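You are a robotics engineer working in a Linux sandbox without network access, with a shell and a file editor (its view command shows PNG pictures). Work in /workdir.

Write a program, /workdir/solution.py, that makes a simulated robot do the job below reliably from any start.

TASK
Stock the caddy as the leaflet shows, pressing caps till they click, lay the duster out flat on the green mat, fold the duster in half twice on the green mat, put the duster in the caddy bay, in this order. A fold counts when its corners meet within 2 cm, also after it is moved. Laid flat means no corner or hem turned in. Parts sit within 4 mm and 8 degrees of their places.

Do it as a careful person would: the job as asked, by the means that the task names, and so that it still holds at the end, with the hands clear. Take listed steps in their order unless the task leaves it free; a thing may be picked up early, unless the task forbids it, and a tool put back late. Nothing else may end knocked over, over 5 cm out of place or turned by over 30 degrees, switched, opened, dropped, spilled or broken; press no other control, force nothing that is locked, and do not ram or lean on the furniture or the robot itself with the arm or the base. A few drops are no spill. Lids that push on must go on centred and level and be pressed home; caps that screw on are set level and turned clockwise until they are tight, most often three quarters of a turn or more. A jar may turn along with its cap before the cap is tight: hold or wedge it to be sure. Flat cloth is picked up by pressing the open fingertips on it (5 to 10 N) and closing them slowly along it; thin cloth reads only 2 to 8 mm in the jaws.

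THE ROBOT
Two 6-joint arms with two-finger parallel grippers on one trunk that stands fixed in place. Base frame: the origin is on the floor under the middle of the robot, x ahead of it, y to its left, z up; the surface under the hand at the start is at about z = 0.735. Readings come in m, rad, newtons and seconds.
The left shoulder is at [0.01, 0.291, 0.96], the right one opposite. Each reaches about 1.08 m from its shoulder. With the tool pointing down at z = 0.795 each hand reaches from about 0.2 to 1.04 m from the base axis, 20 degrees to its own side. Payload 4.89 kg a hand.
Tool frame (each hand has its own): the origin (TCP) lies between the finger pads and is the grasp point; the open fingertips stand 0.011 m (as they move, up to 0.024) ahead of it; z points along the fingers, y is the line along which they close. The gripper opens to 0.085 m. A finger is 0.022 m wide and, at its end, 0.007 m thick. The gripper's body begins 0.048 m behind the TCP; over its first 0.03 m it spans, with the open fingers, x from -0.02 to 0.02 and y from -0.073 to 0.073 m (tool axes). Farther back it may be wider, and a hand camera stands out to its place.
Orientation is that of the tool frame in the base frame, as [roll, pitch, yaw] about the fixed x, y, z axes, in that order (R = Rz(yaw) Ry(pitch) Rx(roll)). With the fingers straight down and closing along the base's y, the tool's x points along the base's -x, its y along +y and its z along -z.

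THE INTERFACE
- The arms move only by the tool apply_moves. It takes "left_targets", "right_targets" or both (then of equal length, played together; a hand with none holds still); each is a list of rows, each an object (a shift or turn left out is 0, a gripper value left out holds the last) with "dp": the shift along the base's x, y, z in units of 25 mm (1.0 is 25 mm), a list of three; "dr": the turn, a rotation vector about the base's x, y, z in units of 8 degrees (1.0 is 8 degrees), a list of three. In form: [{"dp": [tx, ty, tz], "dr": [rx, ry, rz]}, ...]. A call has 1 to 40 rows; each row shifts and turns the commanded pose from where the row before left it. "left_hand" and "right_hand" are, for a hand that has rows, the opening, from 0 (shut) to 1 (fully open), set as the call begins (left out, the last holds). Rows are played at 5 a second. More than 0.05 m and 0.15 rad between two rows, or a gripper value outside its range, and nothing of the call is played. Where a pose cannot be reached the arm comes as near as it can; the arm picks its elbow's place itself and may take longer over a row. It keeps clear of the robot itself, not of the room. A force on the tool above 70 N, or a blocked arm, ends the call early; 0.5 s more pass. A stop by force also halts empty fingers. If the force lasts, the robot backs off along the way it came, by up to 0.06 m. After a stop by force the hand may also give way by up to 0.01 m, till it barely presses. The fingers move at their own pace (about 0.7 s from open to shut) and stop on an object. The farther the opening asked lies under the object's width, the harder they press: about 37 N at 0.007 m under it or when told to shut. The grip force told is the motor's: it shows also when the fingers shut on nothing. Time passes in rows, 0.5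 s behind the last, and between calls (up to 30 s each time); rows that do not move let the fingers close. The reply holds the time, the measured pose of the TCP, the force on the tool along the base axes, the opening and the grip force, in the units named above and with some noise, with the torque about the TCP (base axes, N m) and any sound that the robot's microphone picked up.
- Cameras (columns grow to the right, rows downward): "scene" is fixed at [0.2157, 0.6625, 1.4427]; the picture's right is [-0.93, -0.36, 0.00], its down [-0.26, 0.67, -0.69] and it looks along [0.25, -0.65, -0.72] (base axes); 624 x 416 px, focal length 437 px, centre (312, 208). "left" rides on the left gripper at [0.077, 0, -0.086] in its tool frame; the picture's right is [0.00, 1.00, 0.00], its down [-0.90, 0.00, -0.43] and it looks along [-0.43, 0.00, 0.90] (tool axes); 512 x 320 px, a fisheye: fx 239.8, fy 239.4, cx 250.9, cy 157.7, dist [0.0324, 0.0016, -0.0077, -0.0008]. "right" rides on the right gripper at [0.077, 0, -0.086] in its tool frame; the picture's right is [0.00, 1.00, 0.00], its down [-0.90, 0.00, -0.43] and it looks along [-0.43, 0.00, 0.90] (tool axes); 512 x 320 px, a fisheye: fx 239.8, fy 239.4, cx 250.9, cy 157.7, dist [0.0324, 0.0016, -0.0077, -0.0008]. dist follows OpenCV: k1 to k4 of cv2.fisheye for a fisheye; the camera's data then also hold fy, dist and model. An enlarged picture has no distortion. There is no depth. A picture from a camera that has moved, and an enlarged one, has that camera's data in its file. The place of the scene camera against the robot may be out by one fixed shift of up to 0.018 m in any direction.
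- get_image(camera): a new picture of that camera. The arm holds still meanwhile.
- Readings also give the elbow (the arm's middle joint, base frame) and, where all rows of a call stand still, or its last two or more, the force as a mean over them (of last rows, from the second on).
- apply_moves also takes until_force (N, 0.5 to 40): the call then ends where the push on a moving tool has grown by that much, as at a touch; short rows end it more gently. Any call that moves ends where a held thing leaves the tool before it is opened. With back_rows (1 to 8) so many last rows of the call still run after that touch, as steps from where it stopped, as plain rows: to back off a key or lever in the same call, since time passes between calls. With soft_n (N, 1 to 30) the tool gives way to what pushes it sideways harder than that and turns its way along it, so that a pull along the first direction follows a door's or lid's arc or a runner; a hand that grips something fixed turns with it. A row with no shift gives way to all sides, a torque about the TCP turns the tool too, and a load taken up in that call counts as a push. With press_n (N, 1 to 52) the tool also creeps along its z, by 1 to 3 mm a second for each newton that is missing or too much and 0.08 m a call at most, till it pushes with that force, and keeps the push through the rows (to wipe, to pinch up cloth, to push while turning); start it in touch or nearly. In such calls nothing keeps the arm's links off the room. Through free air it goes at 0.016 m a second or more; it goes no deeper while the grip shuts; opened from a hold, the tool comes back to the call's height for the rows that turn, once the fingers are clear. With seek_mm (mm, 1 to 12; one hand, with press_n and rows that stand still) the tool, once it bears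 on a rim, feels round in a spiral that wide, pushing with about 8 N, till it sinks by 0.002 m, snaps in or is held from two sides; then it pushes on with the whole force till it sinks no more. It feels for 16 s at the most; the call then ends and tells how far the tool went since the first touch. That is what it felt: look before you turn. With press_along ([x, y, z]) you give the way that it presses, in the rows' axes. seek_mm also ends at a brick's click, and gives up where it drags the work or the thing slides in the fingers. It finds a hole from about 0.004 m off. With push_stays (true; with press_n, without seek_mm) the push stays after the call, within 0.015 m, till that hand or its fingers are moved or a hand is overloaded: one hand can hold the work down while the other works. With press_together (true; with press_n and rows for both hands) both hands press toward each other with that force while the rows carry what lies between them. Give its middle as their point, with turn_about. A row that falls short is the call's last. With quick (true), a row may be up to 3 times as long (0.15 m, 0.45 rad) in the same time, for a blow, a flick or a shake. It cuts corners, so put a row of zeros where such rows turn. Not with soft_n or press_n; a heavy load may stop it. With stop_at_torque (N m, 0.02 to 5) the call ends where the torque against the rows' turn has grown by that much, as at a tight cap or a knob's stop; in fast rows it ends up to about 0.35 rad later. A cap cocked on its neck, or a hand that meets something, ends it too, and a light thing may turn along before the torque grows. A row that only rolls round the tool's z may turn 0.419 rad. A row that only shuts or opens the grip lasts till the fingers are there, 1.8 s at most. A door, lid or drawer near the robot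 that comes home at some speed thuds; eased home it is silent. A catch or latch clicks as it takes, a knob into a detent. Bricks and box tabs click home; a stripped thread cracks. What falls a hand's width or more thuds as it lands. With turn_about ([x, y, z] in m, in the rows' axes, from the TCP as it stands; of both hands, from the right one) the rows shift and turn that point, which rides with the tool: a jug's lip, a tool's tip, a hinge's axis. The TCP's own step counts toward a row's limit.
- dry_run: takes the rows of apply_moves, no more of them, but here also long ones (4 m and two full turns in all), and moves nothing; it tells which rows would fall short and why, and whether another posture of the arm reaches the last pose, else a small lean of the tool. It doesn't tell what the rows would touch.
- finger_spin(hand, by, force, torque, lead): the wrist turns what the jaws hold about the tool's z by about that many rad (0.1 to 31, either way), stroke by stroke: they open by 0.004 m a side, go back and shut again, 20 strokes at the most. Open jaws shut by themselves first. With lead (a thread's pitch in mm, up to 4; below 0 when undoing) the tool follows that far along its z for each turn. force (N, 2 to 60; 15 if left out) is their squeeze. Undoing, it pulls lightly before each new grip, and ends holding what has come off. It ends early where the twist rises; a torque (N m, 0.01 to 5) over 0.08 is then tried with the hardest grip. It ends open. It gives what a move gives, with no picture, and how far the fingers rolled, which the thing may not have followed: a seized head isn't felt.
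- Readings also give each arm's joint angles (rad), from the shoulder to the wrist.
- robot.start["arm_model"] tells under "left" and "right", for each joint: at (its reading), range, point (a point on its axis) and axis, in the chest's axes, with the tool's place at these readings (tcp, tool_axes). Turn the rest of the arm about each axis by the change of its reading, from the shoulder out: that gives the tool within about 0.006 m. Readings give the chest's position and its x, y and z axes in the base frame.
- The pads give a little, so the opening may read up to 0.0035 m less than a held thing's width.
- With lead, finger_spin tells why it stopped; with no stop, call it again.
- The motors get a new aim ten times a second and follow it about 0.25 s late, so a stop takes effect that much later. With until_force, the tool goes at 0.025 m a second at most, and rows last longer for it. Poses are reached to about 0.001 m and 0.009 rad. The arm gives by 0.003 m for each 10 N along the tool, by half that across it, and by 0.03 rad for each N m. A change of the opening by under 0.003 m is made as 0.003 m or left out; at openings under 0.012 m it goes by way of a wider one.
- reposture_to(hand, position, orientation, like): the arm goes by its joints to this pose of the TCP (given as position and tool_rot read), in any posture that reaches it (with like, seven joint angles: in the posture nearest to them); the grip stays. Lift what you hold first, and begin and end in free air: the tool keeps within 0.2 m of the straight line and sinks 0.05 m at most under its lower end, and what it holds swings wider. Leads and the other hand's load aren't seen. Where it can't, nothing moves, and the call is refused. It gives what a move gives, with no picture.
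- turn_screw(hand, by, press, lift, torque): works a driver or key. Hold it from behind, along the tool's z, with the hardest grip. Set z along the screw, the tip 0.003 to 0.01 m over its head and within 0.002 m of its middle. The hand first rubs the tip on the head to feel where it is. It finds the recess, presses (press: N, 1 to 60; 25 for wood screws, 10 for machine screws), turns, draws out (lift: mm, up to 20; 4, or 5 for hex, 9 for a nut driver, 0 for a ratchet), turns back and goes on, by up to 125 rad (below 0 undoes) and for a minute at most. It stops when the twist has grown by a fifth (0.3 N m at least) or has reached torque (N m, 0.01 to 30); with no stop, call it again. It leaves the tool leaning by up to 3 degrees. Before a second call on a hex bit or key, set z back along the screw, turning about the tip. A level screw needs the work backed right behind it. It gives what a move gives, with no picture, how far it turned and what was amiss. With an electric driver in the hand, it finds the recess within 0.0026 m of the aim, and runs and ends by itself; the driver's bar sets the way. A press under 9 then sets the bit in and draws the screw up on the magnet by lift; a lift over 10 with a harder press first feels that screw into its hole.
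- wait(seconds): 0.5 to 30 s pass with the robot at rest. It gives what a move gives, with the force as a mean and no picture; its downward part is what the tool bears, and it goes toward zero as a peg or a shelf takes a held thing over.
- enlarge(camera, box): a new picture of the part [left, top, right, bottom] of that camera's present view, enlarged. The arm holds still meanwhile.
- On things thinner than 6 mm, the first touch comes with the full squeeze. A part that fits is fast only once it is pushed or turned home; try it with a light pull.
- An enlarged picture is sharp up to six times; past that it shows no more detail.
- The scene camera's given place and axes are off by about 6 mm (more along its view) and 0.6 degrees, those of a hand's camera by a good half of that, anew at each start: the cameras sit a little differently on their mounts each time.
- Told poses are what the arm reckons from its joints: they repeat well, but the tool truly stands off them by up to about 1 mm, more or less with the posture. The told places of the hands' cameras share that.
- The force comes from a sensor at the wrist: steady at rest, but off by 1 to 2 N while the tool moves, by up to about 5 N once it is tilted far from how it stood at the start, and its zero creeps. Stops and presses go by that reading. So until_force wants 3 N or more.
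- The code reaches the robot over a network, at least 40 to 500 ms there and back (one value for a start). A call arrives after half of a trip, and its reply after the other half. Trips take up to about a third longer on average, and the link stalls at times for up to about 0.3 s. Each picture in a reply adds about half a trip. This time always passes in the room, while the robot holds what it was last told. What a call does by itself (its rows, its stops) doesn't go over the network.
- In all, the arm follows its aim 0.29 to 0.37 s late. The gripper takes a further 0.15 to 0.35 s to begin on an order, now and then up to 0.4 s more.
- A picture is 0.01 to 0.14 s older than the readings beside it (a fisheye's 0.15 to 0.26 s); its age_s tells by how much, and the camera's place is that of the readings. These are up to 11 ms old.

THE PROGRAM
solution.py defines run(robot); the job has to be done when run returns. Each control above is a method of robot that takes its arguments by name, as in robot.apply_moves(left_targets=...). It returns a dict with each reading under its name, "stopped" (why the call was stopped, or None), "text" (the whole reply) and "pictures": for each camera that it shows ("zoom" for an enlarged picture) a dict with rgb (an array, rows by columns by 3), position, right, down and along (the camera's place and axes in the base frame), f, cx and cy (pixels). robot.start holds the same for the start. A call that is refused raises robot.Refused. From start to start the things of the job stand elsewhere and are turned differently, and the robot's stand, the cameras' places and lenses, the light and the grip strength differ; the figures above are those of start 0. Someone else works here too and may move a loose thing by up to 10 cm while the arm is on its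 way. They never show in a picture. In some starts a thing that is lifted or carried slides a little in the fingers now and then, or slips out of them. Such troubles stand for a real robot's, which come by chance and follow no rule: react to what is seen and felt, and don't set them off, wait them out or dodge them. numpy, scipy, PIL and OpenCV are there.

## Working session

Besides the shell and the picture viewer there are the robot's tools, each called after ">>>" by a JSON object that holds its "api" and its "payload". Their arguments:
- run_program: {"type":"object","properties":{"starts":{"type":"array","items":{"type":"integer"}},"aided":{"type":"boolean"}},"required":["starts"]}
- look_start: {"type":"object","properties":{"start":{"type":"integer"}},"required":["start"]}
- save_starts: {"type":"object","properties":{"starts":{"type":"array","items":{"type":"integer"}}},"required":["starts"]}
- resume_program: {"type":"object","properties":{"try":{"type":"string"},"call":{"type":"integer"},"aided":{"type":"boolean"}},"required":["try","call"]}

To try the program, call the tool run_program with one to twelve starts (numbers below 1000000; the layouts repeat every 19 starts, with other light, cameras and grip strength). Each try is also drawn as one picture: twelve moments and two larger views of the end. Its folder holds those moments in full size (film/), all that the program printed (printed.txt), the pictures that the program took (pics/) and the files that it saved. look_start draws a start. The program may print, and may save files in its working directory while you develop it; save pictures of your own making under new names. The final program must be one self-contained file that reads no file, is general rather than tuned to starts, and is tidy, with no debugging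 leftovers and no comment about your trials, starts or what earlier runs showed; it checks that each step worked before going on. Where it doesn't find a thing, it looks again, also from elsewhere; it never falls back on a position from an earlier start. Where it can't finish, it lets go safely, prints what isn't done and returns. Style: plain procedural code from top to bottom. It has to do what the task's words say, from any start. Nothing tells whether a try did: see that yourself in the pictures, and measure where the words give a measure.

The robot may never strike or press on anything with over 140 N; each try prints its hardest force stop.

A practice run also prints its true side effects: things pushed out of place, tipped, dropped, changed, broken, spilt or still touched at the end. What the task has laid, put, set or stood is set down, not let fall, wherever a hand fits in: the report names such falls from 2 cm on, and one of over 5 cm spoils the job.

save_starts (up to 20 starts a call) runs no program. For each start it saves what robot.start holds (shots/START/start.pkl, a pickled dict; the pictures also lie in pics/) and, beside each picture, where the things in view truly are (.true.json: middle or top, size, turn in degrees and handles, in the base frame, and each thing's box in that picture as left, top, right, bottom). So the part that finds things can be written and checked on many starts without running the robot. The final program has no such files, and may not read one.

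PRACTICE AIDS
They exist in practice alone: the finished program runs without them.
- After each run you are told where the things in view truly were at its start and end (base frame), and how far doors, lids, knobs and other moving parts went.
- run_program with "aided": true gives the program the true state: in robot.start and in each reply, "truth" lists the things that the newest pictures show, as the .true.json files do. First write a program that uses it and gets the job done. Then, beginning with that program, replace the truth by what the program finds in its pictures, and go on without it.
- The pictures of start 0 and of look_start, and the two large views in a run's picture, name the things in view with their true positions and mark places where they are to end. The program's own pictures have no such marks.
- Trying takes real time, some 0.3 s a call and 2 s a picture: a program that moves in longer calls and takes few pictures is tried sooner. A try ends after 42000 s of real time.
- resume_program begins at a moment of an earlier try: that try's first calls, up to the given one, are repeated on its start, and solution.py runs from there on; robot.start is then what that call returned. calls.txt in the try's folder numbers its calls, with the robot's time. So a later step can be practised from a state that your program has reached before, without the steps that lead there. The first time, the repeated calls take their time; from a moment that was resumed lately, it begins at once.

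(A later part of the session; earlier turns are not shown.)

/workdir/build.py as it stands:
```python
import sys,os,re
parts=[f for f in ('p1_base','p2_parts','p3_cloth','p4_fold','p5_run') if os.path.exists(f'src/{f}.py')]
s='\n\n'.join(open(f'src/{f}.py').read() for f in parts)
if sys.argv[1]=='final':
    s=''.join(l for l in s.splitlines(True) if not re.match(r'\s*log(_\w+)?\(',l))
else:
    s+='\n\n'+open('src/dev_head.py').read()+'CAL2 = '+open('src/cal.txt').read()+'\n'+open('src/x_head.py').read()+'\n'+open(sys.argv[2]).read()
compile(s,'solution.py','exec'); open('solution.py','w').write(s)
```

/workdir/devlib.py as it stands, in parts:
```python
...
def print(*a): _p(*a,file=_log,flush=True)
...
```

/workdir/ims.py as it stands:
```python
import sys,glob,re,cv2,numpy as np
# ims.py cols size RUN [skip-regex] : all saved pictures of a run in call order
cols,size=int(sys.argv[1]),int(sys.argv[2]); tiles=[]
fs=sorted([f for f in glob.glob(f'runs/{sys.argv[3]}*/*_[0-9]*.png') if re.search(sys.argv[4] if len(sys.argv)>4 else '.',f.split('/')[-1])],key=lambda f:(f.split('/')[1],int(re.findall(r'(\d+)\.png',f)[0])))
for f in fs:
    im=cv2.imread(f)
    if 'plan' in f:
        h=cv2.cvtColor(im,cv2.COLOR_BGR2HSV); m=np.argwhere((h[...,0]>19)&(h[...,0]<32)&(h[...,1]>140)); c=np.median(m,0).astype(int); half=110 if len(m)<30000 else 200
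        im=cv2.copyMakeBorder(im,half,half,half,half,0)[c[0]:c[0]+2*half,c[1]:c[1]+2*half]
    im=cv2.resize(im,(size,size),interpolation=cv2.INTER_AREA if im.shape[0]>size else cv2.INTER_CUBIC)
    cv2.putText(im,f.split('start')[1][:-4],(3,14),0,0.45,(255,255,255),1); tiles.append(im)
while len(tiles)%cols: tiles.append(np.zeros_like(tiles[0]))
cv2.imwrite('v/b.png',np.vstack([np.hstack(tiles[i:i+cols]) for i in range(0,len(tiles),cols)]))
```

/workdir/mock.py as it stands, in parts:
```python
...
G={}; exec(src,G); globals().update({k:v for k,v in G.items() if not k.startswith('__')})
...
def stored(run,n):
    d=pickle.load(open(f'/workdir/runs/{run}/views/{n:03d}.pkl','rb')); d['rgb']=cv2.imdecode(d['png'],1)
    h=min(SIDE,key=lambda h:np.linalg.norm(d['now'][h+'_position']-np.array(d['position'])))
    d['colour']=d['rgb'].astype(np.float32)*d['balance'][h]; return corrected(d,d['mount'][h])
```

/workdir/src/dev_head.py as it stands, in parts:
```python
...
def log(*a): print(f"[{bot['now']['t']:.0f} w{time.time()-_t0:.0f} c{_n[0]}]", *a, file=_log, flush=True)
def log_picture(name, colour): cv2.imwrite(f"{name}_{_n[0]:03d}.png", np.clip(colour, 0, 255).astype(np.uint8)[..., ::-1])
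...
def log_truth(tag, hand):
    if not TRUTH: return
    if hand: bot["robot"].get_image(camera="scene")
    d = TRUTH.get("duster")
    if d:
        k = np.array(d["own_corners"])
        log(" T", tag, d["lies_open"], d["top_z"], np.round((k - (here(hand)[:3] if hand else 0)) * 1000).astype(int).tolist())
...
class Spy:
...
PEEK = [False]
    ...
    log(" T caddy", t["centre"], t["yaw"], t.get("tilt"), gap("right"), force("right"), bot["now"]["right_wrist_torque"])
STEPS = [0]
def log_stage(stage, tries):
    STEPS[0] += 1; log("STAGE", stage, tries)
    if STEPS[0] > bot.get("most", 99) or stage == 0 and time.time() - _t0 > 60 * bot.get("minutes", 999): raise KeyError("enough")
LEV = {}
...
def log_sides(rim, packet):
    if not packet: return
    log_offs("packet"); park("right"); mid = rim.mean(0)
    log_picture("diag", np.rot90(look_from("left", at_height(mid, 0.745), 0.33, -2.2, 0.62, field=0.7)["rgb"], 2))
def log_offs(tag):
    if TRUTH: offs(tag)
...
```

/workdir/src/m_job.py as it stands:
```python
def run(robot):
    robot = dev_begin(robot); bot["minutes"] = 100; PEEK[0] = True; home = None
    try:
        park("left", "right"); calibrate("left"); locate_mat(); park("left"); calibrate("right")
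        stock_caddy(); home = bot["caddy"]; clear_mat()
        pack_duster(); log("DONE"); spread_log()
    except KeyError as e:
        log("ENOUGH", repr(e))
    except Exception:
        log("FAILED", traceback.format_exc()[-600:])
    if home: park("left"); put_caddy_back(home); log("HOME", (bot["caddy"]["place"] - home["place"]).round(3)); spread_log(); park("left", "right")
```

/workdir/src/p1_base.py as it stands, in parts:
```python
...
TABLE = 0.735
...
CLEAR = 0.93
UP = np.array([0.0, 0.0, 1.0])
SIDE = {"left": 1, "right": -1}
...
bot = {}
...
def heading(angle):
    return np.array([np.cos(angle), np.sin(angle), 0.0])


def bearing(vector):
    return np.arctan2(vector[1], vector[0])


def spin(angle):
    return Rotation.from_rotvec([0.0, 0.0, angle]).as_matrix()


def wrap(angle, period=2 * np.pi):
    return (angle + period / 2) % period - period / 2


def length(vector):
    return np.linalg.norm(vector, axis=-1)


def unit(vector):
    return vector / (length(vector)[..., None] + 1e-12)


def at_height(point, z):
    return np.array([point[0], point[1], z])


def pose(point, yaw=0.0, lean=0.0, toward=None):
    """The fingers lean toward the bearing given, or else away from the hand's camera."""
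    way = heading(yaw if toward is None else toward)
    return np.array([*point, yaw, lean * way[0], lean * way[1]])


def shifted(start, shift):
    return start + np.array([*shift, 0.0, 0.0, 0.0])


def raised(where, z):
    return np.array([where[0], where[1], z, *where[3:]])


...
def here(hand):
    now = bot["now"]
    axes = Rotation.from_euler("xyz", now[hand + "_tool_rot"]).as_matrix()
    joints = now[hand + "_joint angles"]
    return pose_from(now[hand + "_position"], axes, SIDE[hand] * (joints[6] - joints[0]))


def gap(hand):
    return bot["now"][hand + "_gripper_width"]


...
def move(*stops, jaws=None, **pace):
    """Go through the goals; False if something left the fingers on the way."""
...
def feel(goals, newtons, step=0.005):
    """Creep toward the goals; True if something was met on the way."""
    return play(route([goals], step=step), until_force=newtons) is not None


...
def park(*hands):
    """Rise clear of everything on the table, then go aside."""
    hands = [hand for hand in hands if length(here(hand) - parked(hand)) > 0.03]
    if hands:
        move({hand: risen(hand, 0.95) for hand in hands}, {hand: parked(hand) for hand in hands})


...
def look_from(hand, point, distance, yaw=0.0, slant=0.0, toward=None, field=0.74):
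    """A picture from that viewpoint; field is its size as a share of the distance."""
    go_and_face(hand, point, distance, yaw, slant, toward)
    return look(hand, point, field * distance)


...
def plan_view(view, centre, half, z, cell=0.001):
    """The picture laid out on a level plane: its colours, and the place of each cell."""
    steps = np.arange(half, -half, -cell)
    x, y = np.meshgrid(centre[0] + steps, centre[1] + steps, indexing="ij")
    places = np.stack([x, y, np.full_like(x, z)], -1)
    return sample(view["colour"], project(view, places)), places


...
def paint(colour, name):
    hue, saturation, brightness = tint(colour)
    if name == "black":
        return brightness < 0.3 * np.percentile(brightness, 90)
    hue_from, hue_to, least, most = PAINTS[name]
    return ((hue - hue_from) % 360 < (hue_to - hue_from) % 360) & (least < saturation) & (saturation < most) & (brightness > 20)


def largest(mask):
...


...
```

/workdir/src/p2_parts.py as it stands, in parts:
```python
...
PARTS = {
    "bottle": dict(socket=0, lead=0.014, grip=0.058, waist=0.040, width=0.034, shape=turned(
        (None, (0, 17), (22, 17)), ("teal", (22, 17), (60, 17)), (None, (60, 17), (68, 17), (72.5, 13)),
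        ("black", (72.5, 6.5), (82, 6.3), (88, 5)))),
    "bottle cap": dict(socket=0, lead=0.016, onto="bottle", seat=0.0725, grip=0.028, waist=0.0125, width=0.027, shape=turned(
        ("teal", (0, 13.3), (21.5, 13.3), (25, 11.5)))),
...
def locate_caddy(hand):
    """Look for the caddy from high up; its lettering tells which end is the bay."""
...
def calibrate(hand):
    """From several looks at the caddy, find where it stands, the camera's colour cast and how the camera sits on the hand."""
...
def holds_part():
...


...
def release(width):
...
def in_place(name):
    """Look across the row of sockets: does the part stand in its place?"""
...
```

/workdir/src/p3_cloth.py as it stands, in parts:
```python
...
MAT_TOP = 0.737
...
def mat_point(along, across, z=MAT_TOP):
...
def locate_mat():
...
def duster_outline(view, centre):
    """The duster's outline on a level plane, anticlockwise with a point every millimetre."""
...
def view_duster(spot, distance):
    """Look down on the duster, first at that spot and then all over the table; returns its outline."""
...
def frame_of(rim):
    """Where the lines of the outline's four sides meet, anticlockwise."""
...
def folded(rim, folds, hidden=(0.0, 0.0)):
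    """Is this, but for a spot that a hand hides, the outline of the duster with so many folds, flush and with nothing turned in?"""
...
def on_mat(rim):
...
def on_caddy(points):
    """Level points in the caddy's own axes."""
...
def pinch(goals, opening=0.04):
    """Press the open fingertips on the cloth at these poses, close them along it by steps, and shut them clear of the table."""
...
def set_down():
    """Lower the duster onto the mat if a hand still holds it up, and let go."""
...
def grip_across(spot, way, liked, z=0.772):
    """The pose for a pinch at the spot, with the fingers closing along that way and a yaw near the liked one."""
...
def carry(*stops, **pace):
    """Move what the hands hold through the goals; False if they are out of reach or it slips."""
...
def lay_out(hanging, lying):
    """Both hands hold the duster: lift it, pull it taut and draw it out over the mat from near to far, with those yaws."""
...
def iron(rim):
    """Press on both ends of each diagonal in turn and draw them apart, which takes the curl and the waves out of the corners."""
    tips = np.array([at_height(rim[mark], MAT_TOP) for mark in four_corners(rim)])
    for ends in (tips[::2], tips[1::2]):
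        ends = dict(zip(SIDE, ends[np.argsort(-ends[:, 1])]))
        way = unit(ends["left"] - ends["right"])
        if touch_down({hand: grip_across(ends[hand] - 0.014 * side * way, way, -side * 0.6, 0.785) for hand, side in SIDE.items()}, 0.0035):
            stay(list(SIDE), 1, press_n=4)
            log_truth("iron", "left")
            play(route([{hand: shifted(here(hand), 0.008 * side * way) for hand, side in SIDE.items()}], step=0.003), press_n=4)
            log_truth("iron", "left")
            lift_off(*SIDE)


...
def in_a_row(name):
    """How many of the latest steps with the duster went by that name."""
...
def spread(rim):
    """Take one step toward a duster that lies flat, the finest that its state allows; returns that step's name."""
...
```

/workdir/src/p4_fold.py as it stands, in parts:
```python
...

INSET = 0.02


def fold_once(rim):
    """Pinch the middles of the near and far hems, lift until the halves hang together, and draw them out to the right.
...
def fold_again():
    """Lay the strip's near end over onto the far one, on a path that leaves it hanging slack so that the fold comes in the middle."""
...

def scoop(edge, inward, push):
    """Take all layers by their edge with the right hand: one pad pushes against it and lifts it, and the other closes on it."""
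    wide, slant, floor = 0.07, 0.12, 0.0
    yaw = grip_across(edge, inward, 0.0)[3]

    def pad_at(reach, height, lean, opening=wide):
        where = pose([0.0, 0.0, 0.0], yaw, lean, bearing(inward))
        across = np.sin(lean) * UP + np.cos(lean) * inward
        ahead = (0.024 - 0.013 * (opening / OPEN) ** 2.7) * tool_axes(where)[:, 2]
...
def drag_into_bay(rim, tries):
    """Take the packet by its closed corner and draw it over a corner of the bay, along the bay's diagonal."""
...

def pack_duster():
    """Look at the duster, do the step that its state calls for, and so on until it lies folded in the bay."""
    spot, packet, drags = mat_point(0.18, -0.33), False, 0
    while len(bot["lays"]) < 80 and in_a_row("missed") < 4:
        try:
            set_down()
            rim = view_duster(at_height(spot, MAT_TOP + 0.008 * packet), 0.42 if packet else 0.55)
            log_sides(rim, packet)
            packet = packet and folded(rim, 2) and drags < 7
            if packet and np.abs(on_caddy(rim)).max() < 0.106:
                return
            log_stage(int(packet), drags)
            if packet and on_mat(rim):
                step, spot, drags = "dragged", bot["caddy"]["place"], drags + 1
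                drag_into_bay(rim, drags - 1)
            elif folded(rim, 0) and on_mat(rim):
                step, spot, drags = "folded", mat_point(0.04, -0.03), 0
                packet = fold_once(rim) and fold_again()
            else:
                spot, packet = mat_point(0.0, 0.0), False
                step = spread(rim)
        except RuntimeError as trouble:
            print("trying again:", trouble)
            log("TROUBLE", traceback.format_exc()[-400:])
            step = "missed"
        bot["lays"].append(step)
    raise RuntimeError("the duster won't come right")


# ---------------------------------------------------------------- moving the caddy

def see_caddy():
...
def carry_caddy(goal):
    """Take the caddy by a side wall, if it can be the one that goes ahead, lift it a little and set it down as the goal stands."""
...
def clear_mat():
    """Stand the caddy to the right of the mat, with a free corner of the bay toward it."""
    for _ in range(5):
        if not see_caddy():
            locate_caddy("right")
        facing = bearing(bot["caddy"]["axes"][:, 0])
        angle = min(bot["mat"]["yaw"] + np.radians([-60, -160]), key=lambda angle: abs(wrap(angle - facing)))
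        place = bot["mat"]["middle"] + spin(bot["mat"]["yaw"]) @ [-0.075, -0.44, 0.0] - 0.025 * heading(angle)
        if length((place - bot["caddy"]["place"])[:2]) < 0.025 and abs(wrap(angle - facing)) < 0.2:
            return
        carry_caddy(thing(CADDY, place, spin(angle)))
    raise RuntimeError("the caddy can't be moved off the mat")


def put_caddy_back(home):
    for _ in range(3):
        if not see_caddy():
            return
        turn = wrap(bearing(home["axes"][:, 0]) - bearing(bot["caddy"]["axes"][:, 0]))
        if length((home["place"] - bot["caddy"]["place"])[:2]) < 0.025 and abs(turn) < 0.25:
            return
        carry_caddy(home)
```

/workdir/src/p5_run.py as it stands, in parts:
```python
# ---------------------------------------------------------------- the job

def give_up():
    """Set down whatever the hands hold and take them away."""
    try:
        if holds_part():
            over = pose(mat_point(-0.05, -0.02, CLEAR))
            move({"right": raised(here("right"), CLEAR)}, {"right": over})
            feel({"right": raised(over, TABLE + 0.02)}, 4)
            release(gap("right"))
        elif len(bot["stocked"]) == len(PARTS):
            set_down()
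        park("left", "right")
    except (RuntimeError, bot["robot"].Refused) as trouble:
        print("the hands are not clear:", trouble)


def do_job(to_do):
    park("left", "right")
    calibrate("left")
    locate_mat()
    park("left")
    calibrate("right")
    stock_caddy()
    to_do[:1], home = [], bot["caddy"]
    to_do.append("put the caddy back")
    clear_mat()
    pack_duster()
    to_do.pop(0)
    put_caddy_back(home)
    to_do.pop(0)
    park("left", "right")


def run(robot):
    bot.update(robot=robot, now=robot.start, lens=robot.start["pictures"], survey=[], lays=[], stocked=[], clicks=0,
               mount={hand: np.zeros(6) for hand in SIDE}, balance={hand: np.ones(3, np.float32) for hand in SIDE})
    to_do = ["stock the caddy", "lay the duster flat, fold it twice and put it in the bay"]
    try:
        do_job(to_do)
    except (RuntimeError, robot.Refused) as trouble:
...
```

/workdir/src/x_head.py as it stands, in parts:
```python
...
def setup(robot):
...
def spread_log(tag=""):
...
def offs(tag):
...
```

```bash
cd /workdir && cp src/p5_run.py old/p5_087.py && python3 - <<'EOF'
s=open('src/p4_fold.py').read()
a=s.index("def scoop(edge")
s=s[:a]+'''def fold_twice(rim):
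    iron(rim)
    rim = view_duster(mat_point(0.0, 0.0), 0.55)
    return folded(rim, 0) and fold_once(rim) and fold_again()


def loose_tips(rim):
    """Look aslant at the packet's loose corner: the tips in its outline and, last, that of the top layer, whose hems cast shadows."""
    middle = at_height(rim.mean(0), MAT_TOP + 0.008)
    out = bearing(max(frame_of(rim) - middle[:2], key=lambda spoke: spoke @ heading(bot["mat"]["yaw"] + 1.04)[:2]))
    park("right")
    colour, places = plan_view(look_from("left", middle, 0.33, -2.2, 0.62, field=0.7), middle, 0.135, middle[2], 0.0008)
    log_picture("diag", colour)
    cloth = ndimage.binary_fill_holes(largest(ndimage.binary_opening(paint(colour, "yellow"))))
    if cloth.sum() < 20000:
        raise RuntimeError("the folded duster is not to be seen")
    light = cv2.GaussianBlur(colour[..., 1], (0, 0), 1.0)
    dark = ndimage.black_tophat(light, 9) / np.median(light[cloth])
    depth = ndimage.distance_transform_edt(cloth & ~ndimage.binary_propagation(dark > 0.12, mask=dark > 0.06))
    top = ndimage.binary_dilation(largest(depth > 11), iterations=22, mask=depth > 1.5)
    tips = [places[cloth][np.argmax(places[cloth] @ heading(out + turn))] for turn in (-0.4, 0.0, 0.4)]
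    return np.array([*tips, places[top][np.argmax(places[top] @ heading(out))] + 0.002 * heading(out)])


def unfold(rim, tips):
    """Turn the packet's top corner back, take the one beneath it with the other hand, and lay the duster out by the two."""
    out = at_height(unit(tips.mean(0)[:2] - rim.mean(0)), 0.0)
    park("left")
    if (pinch({"right": pose(at_height(tips[-1] - 0.036 * out, 0.79), bearing(out))}, 0.036)
            and carry(*({"right": shifted(here("right"), rise * UP - back * out)} for back, rise in ((0.03, 0.055), (0.13, 0.07))), step=0.015)
            and pinch({"left": grip_across(tips[0] - 0.03 * out, out, -0.6, 0.79)})):
        lay_out({"left": -np.pi / 2, "right": np.pi / 4}, {"left": -np.pi / 4, "right": np.pi / 2})


'''+s[a:]
a=s.index("def pack_duster"); b=s.index("# ---------------------------------------------------------------- moving the caddy")
s=s[:a]+'''def in_bay(rim):
    return np.abs(on_caddy(rim)).max() < 0.106


def pack_duster():
    """Look at the duster, do the step that its state calls for, and so on until it lies neatly folded in the bay."""
    spot, packet, drags = mat_point(0.18, -0.33), False, 0
    while (packet or bot["now"]["t"] < PATIENCE) and in_a_row("missed") < 4:
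        try:
            set_down()
            rim = view_duster(at_height(spot, MAT_TOP + 0.008 * packet), 0.42 if packet else 0.55)
            log_sides(rim, packet)
            packet = neat = packet and folded(rim, 2) and drags < 7
            if packet:
                tips = loose_tips(rim)
                log("TIPS", round(length(tips[:, None] - tips).max() * 1000, 1))
                neat = length(tips[:, None] - tips).max() < min(0.018 + 0.0007 * bot["lays"].count("folded"), 0.02) + 0.0025 * (drags > 0)
            if neat and in_bay(rim):
                return
            log_stage(int(neat), drags)
            if neat and on_mat(rim):
                step, spot, drags = "dragged", bot["caddy"]["place"], drags + 1
                drag_into_bay(rim, drags - 1)
            elif packet and on_mat(rim):
                step, spot, packet = "unfolded", mat_point(0.0, 0.0), False
                unfold(rim, tips)
            elif folded(rim, 0) and on_mat(rim):
                step, spot, drags = "folded", mat_point(0.04, -0.03), 0
                packet = fold_twice(rim)
            else:
                spot, packet = mat_point(0.0, 0.0), False
                step = spread(rim)
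        except (RuntimeError, ValueError) as trouble:
            print("trying again:", trouble)
            log("TROUBLE", traceback.format_exc()[-400:])
            step = "missed"
        bot["lays"].append(step)
    raise RuntimeError("the duster won't come right")


'''+s[b:]
s=s.replace("INSET = 0.02\n","INSET = 0.02\nPATIENCE = 3000.0\n")
s=s.replace('''toward it."""
    for _ in range(5):
        if not see_caddy():''','''toward it."""
    bot.setdefault("home", bot["caddy"])
    for _ in range(5):
        if not see_caddy():''')
a=s.index("def put_caddy_back")
s=s[:a]+'''def put_caddy_back():
    home = bot["home"]
    for _ in range(5):
        if not see_caddy():
            locate_caddy("right")
        turn = wrap(bearing(home["axes"][:, 0]) - bearing(bot["caddy"]["axes"][:, 0]))
        if length((home["place"] - bot["caddy"]["place"])[:2]) < 0.025 and abs(turn) < 0.25:
            return
        carry_caddy(home)
    raise RuntimeError("the caddy can't be moved back")
'''
open('src/p4_fold.py','w').write(s)
open('src/p5_run.py','w').write('''# ---------------------------------------------------------------- the job

def look_around():
    park("left", "right")
    calibrate("left")
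    locate_mat()
    park("left")
    calibrate("right")


def check_caddy():
    """Look once more at what stands topmost in each socket, and at the duster."""
    capped = [part.get("onto") for part in PARTS.values()]
    for name in PARTS:
        if name not in capped and not in_place(name):
            print(f"not done: the {name} doesn't seem to be in its place")
    rim = view_duster(at_height(bot["caddy"]["place"], MAT_TOP + 0.008), 0.42)
    if not (folded(rim, 2) and in_bay(rim)):
        print("not done: the duster doesn't lie folded in the bay")


def clear_hands():
    """Set down whatever the hands hold and take them away."""
    try:
        if len(bot["stocked"]) == len(PARTS):
            set_down()
        elif holds_part():
            over = pose(mat_point(-0.05, -0.02, CLEAR))
            move({"right": raised(here("right"), CLEAR)}, {"right": over})
            feel({"right": raised(over, TABLE + 0.02)}, 4)
            release(gap("right"))
        park("left", "right")
    except (RuntimeError, bot["robot"].Refused) as trouble:
        print("the hands are not clear:", trouble)


def run(robot):
    bot.clear()
    bot.update(robot=robot, now=robot.start, lens=robot.start["pictures"], survey=[], lays=[], stocked=[], clicks=0,
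               mount={hand: np.zeros(6) for hand in SIDE}, balance={hand: np.ones(3, np.float32) for hand in SIDE})
    steps = {"find the mat and the caddy": look_around,
             "stock the caddy": stock_caddy,
             "make room on the mat": clear_mat,
             "lay the duster flat, fold it twice and put it in the bay": pack_duster,
             "put the caddy back": put_caddy_back,
             "check the caddy": check_caddy}
    for done, step in enumerate(steps.values()):
        try:
            step()
            log("STEP", done)
        except (RuntimeError, ValueError, robot.Refused) as trouble:
            print("not done:", "; ".join(list(steps)[done:]), "-", trouble)
            log("FAILED", traceback.format_exc()[-600:])
            break
    clear_hands()
''')
open('src/m_job.py','w').write('''_run = run
def run(robot):
    PEEK[0] = True; MINUTES[0] = 150
    try:
        _run(Spy(robot)); log("DONE"); spread_log()
    except KeyError as e:
        log("ENOUGH", repr(e))
    except Exception:
        log("FAILED", traceback.format_exc()[-600:])
''')
s=open('src/dev_head.py').read()
s=s.replace('STEPS = [0]\n','STEPS = [0]; MINUTES = [999]\n').replace('bot.get("minutes", 999)','MINUTES[0]')
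a=s.index('    log_offs("packet"); park("right")'); b=s.index('def log_offs')
s=s[:a]+'    log_offs("packet")\n'+s[b:]
open('src/dev_head.py','w').write(s)
s=open('src/p3_cloth.py').read()
s=s.replace('            log_truth("iron", "left")\n','')
open('src/p3_cloth.py','w').write(s)
EOF
sed -n '190,243p;419,422p' src/p2_parts.py; grep -E "HOME|wall|track" runs/081_start{94,85}/log.txt | tail -22 | cut -c1-170
```

```text
def locate_caddy(hand):
    """Look for the caddy from high up; its lettering tells which end is the bay."""
    for x, y in ((0.48, -0.05), (0.50, -0.25), (0.50, 0.15), (0.65, -0.10)):
        spot = np.array([x, y, TABLE])
        colour, places = plan_view(look_from(hand, spot, 0.55, 0.0, 0.15, field=1.5), spot, 0.33, TABLE + 0.015, 0.003)
        blue = largest(ndimage.binary_opening(paint(colour, "blue"), iterations=2))
        if blue.sum() < 1000:
            continue
        spot = places[blue].mean(0)
        view = look_from(hand, spot, 0.48, easy_yaw(hand, spot), 0.1)
        colour, places = plan_view(view, spot, 0.22, TABLE + 0.02, 0.002)
        blue = largest(ndimage.binary_opening(paint(colour, "blue"), iterations=2))
        if blue.sum() < 5000:
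            continue
        centre, sides, angle = cv2.minAreaRect((places[blue][:, :2] * 1000).astype(np.float32))
        way = np.radians(angle) + (np.pi / 2 if sides[1] > sides[0] else 0.0)
        ends = [thing(CADDY, at_height(np.array(centre) / 1000, TABLE + 0.001) - 0.0245 * heading(w), spin(w))
                for w in (way, way + np.pi)]
        letters = np.array([[[u, v, 0.006] for u in np.arange(-0.01, 0.01, 0.001) for v in np.arange(-0.03, 0.03, 0.001)]])
        caddy = min(ends, key=lambda end: sample(mask_of(view, "blue").astype(np.uint8),
                                                 project(view, point_of(end, letters))).sum())
        caddy = fit([view], caddy, [SHIFT_X, SHIFT_Y, TURN_Z], 16.0)
        log("caddy", caddy["place"].round(4), likeness([view], caddy))
        if likeness([view], caddy) > 0.75:
            bot["caddy"] = caddy
            return view
    raise RuntimeError("the caddy is not to be seen")


def calibrate(hand):
    """From several looks at the caddy, find where it stands, the camera's colour cast and how the camera sits on the hand."""
    views = [locate_caddy(hand)]
    blue = np.median(views[0]["colour"][mask_of(views[0], "blue")], axis=0)
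    bot["balance"][hand] = bot["balance"][hand] * (np.array([0.737, 1.0, 1.328]) * blue[1] / blue).astype(np.float32)
    caddy = bot["caddy"]
    for swing, aside in ((-1.4, 0.06), (-0.4, -0.07), (0.4, 0.07), (1.4, -0.06)):
        yaw = easy_yaw(hand, caddy["place"]) + swing
        spot = point_of(caddy, np.array([0.025, 0.0, 0.0])) + aside * heading(yaw + np.pi / 2) - 0.03 * heading(yaw)
        views.append(look_from(hand, spot, 0.30, yaw, 0.25, field=1.5))
    spread = np.array([0.003] * 3 + [0.006] * 3 + [0.02, 0.02, 0.0, 0.008, 0.008, 0.2])
    change = np.zeros(12)
    for within in (14.0, 5.0, 2.0):
        seen = [borders(corrected(view, change[:6]), nudged(caddy, change[6:]), within)[0][1] for view in views]

        def misses(amounts):
            moved = nudged(caddy, (amounts * spread)[6:])
            return np.concatenate([0.3 * amounts, *(beyond(corrected(view, (amounts * spread)[:6]), moved, "blue", pixels)
                                                    for view, pixels in zip(views, seen))])

        best = least_squares(misses, change / np.maximum(spread, 1e-9), loss="cauchy", f_scale=within / 4, max_nfev=15)
        change = best.x * spread
    log("calibrated", hand, (change * 1000).round(1), np.median(np.abs(best.fun)).round(2))
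    bot["mount"][hand], bot["caddy"] = change[:6], nudged(caddy, change[6:])

def holds_part():
    return bot["now"]["right_grip_force"] > 4 and gap("right") > 0.012


runs/081_start85/log.txt:[232 w449 c184] track [0.5 0.2 0. ] 0.4 0.0 0.054
runs/081_start85/log.txt:[268 w522 c210] track [-0.2  0.5  0. ] 0.5 0.0 0.092
runs/081_start85/log.txt:[280 w548 c219] track [0.7 0.2 0. ] 0.6 0.0 0.053
runs/081_start85/log.txt:[364 w711 c277] track [-0.1  0.   0. ] 0.4 0.0 0.086
runs/081_start85/log.txt:[379 w750 c287] track [0.8 0.2 0. ] 0.9 0.0 0.053
runs/081_start85/log.txt:[422 w838 c318] track [ 0.2 -0.2  0. ] 0.6 0.0 0.085
runs/081_start85/log.txt:[434 w866 c327] track [ 0.7 -0.5  0. ] 1.1 0.0 0.048
runs/081_start85/log.txt:[440 w875 c333] track [-0.3 -0.   0. ] 0.2 0.0 0.064
runs/081_start85/log.txt:[446 w888 c338] wall 1 -0.01 1.6 [-0.0008 -0.0004  0.0003] [0.2 0.3 0. ]
runs/081_start85/log.txt:[448 w892 c339] wall gap 0.004 [0.3 0.3 0.5] [0.04, 0.06, 0.1]
runs/081_start85/log.txt:[477 w971 c352] track [-1.1  0.4  0. ] 1.1 0.0 0.058
runs/081_start85/log.txt:[1014 w4655 c652] track [ 0.  -0.1  0. ] 0.2 0.0 0.052
runs/081_start85/log.txt:[1082 w4988 c690] track [ 0.2 -0.   0. ] 0.3 0.0 0.109
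runs/081_start85/log.txt:[1087 w4998 c695] wall 1 -0.01 -1.6 [ 0.001  -0.0001  0.0001] [0.  0.2 0.1]
runs/081_start85/log.txt:[1088 w5007 c696] wall gap 0.004 [-0.1 -0.1  0.5] [0.03, 0.02, -0.03]
runs/081_start85/log.txt:[1107 w5100 c708] track [-1.1  1.1  0. ] 1.6 0.0 0.113
runs/081_start85/log.txt:[1115 w5112 c711] wall 1 0.04 -1.06 [-0.0006 -0.     -0.0004] [-0.2 -0.2  0.1]
runs/081_start85/log.txt:[1117 w5124 c712] wall gap 0.004 [-0.8 -1.8  2.1] [0.01, 0.3, -0.04]
runs/081_start85/log.txt:[1135 w5185 c724] track [-1.   0.2  0. ] 2.3 0.0 0.11
runs/081_start85/log.txt:[1143 w5199 c727] wall 1 0.04 -1.02 [ 0.0001  0.0002 -0.0004] [-0.3 -0.4  0.9]
runs/081_start85/log.txt:[1144 w5208 c728] wall gap 0.004 [ 0.4 -2.8  0.4] [-0.01, -0.37, -0.03]
runs/081_start85/log.txt:[1155 w5263 c736] HOME [ 0.012 -0.086  0.   ]
```

```bash
cd /workdir && python3 - <<'EOF'
s=open('src/p4_fold.py').read()
s=s.replace('''lay_out({"left": -np.pi / 2, "right": np.pi / 4}, {"left": -np.pi / 4, "right": np.pi / 2})''','''lay_out({"left": -np.pi / 2, "right": 2.0}, {"left": -np.pi / 4, "right": 2.0})''')
s=s.replace('''        if not see_caddy():
            locate_caddy("right")
        turn = wrap(''','''        if not see_caddy():
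            break
        turn = wrap(''')
open('src/p4_fold.py','w').write(s)
open('src/m_fold.py','w').write('''def run(robot):
    try:
        robot = setup(robot); PEEK[0] = False
        rim = view_duster(mat_point(0.0, 0.0), 0.55)
        fold_once(rim) and fold_again(); set_down()
        rim = view_duster(mat_point(0.04, -0.03, MAT_TOP + 0.008), 0.42); offs("packet"); folded(rim, 2)
        tips = loose_tips(rim); log("TIPS", length(tips[:, None] - tips).max()); unfold(rim, tips); set_down()
        rim = view_duster(mat_point(0.0, 0.0), 0.55); folded(rim, 0)
    except Exception:
        log("FAILED", traceback.format_exc()[-600:])
''')
EOF
python3 build.py dev src/m_fold.py; cat > /tmp/t1.py <<'EOF'
exec(open('/workdir/mock.py').read())
v=stored('085_start40',95); rim=duster_outline(v,np.array([.6,.17,.745]))
G['look_from']=lambda *a,**k: stored('085_start40',100)
tips=loose_tips(rim); print(tips.round(3), length(tips[:,None]-tips).max()); unfold(rim,tips); print(len(TR)); print(open('log.txt').read()[-900:])
EOF
python3 /tmp/t1.py
```

```text
[[0.665 0.247 0.745]
 [0.664 0.249 0.745]
 [0.649 0.253 0.745]
 [0.65  0.253 0.745]] 0.01723252738283031
24
[0 w0 c0] pinched ['right'] [0.0024] [0.7655]
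[0 w0 c0] pinched ['left'] [0.0024] [0.7655]
[0 w0 c0] span 0.335 [0. 0. 0.] [0. 0. 0.] 0.0024 0.0024
```

>>> {"api": "resume_program", "payload": {"try": "066_start40", "call": 555, "aided": true}}

```text
start 40: the program ran to its end; ended at 1009 s after 81 calls; force stops 0; side effects: none; picture: runs/088_start40/film.png
truly, at the start (base frame, m): cleaning caddy middle [0.475, -0.072, 0.749], turned 140.0 degrees; cleaner bottle middle [0.577, -0.262, 0.779], turned 0.0 degrees; swab tube middle [0.833, -0.131, 0.77], turned 77.0 degrees; dusting brush middle [0.528, -0.29, 0.775], turned 178.0 degrees; air blower middle [0.412, -0.404, 0.787], turned 27.0 degrees; bottle cap middle [0.669, -0.326, 0.747], turned -144.0 degrees; tube cap middle [0.627, -0.388, 0.745], turned 21.0 degrees; brush cap middle [0.844, -0.256, 0.749], turned -104.0 degrees; duster middle [0.736, -0.087, 0.755], its own corners [[0.677, -0.132, 0.736], [0.651, -0.062, 0.756], [0.822, -0.056, 0.736], [0.803, -0.14, 0.743]], 23% lying open; green mat top [0.515, 0.222, 0.737], turned -85.0 degrees; caddy bay top [0.49, -0.053, 0.742], turned 140.0 degrees; short antenna middle [0.704, -0.443, 0.784], turned 95.0 degrees; radio housing middle [0.641, -0.519, 0.795], turned -85.0 degrees; leaflet middle [0.847, 0.241, 0.868], turned -86.0 degrees; antenna holder middle [0.704, -0.443, 0.747], turned -85.0 degrees; channel knob middle [0.537, -0.479, 0.745], turned 95.0 degrees
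truly, at the end (base frame, m): cleaning caddy middle [0.48, -0.225, 0.748], turned 116.0 degrees; cleaner bottle middle [0.421, -0.334, 0.785], turned 58.0 degrees; swab tube middle [0.401, -0.291, 0.776], turned -124.0 degrees; dusting brush middle [0.381, -0.252, 0.781], turned 113.0 degrees; air blower middle [0.359, -0.207, 0.793], turned -19.0 degrees; bottle cap middle [0.421, -0.334, 0.826], turned -125.0 degrees; tube cap middle [0.401, -0.291, 0.807], turned -64.0 degrees; brush cap middle [0.381, -0.252, 0.807], turned 130.0 degrees; duster middle [0.598, 0.174, 0.742], its own corners [[0.665, 0.246, 0.746], [0.65, 0.255, 0.748], [0.663, 0.247, 0.738], [0.66, 0.249, 0.739]], 26% lying open; green mat top [0.515, 0.222, 0.737], turned -85.0 degrees; caddy bay top [0.502, -0.214, 0.741], turned 116.0 degrees; radio housing middle [0.641, -0.519, 0.795], turned -85.0 degrees; channel knob middle [0.537, -0.479, 0.745], turned 95.0 degrees; volume knob middle [0.515, -0.561, 0.743], turned 95.0 degrees; short antenna middle [0.704, -0.443, 0.784], turned 95.0 degrees; antenna holder middle [0.704, -0.443, 0.747], turned -85.0 degrees
truly, parts that move: spares carton right wall turns from 90 (shut) to 0 (open) degrees: 2 at the start, 2 to 2 on the way, 2 at the end; spares carton right top flap turns from 90 (shut) to 0 (open) degrees: -0 at the start, -0 to -0 on the way, -0 at the end; spares carton back wall turns from 90 (shut) to 0 (open) degrees: 178 at the start, 178 to 178 on the way, 178 at the end
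```

```bash
cd /workdir; tail -n 16 runs/088_start40/log.txt | cut -c1-200; python3 ims.py 3 420 088 'diag|plan_(0[6-9]|1)'
```

```text
[850 w9 c7]  T view 0.99 0.75 [[359, 332, 744], [387, 47, 738], [678, 75, 738], [646, 354, 750]]
[875 w114 c18] pinched ['right', 'left'] [0.0023, 0.0029] [0.7656, 0.7647]
[897 w253 c29]  T view 0.51 0.757 [[367, 215, 742], [370, 218, 738], [662, 247, 742], [656, 243, 752]]
[897 w253 c29] folded? 1 share 0.49 [-5.  2. -1.  2.] [5. 0. 5.] -2 4
[897 w253 c29] strip [-151.  145.    0.] [147. 148.   0.] [-127.    1.   24.]
[901 w281 c32]  T stood 0.41 0.853 [[-76, 87, -95], [-81, 77, -107], [211, 109, -107], [206, 105, -97]]
[918 w403 c39] straddled 0.0032 0.0023
[918 w405 c40]  T straddled 0.41 0.853 [[-15, 17, -30], [-14, 14, -39], [276, 44, -41], [270, 40, -31]]
[927 w476 c43]  T placed 0.26 0.77 [[-1, 35, -8], [-15, 41, -11], [4, 37, -32], [1, 35, -27]]
[956 w533 c57]  T view 0.26 0.766 [[664, 245, 749], [648, 253, 752], [662, 247, 742], [660, 246, 743]]
[956 w534 c58]  OFF packet 18 [[5, -3, 7], [-10, 6, 10], [3, -1, 0], [1, -2, 1]] 0.766
[956 w534 c58] folded? 2 share 0.24 [-12.  -2.   4.   5.] [ 2.  4.  1. 10.] -2 8
[963 w541 c62] TIPS 0.01602329010775765
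[991 w680 c73] pinched ['right'] [0.0] [0.7688]
[1008 w716 c81]  T view 0.26 0.765 [[665, 246, 746], [650, 255, 748], [663, 247, 738], [660, 249, 739]]
[1008 w716 c81] folded? 0 share 0.25
```

View /workdir/v/b.png

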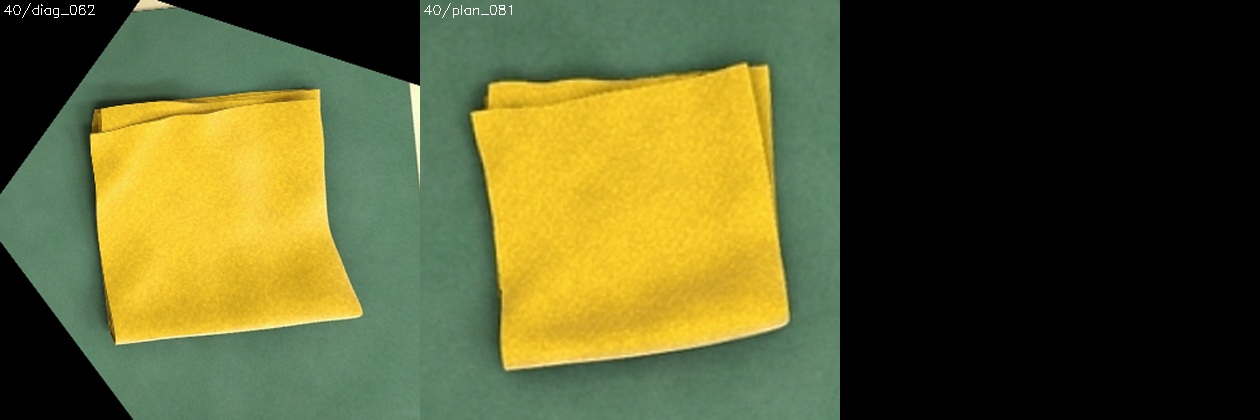

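```bash
cd /workdir && python3 - <<'EOF'
s=open('src/p4_fold.py').read()
s=s.replace('''    park("left")
    if (pinch({"right": pose(at_height(tips[-1] - 0.036 * out, 0.79), bearing(out))}, 0.036)
''','''    park("left")
    if (pinch({"right": pose(at_height(tips[-1] - 0.042 * spin(-0.25) @ out, 0.79), bearing(out) + np.pi / 4)}, 0.044)
''').replace('''out, out, -0.6, 0.79)})):''','''out, out, -0.6, 0.79)}, 0.046)):''')
open('src/p4_fold.py','w').write(s)
EOF
python3 build.py dev src/m_job.py; python3 /tmp/t1.py | tail -5
```

```text
24
[0 w0 c0] pinched ['right'] [0.0024] [0.7655]
[0 w0 c0] pinched ['left'] [0.0024] [0.7655]
[0 w0 c0] span 0.335 [0. 0. 0.] [0. 0. 0.] 0.0024 0.0024
```

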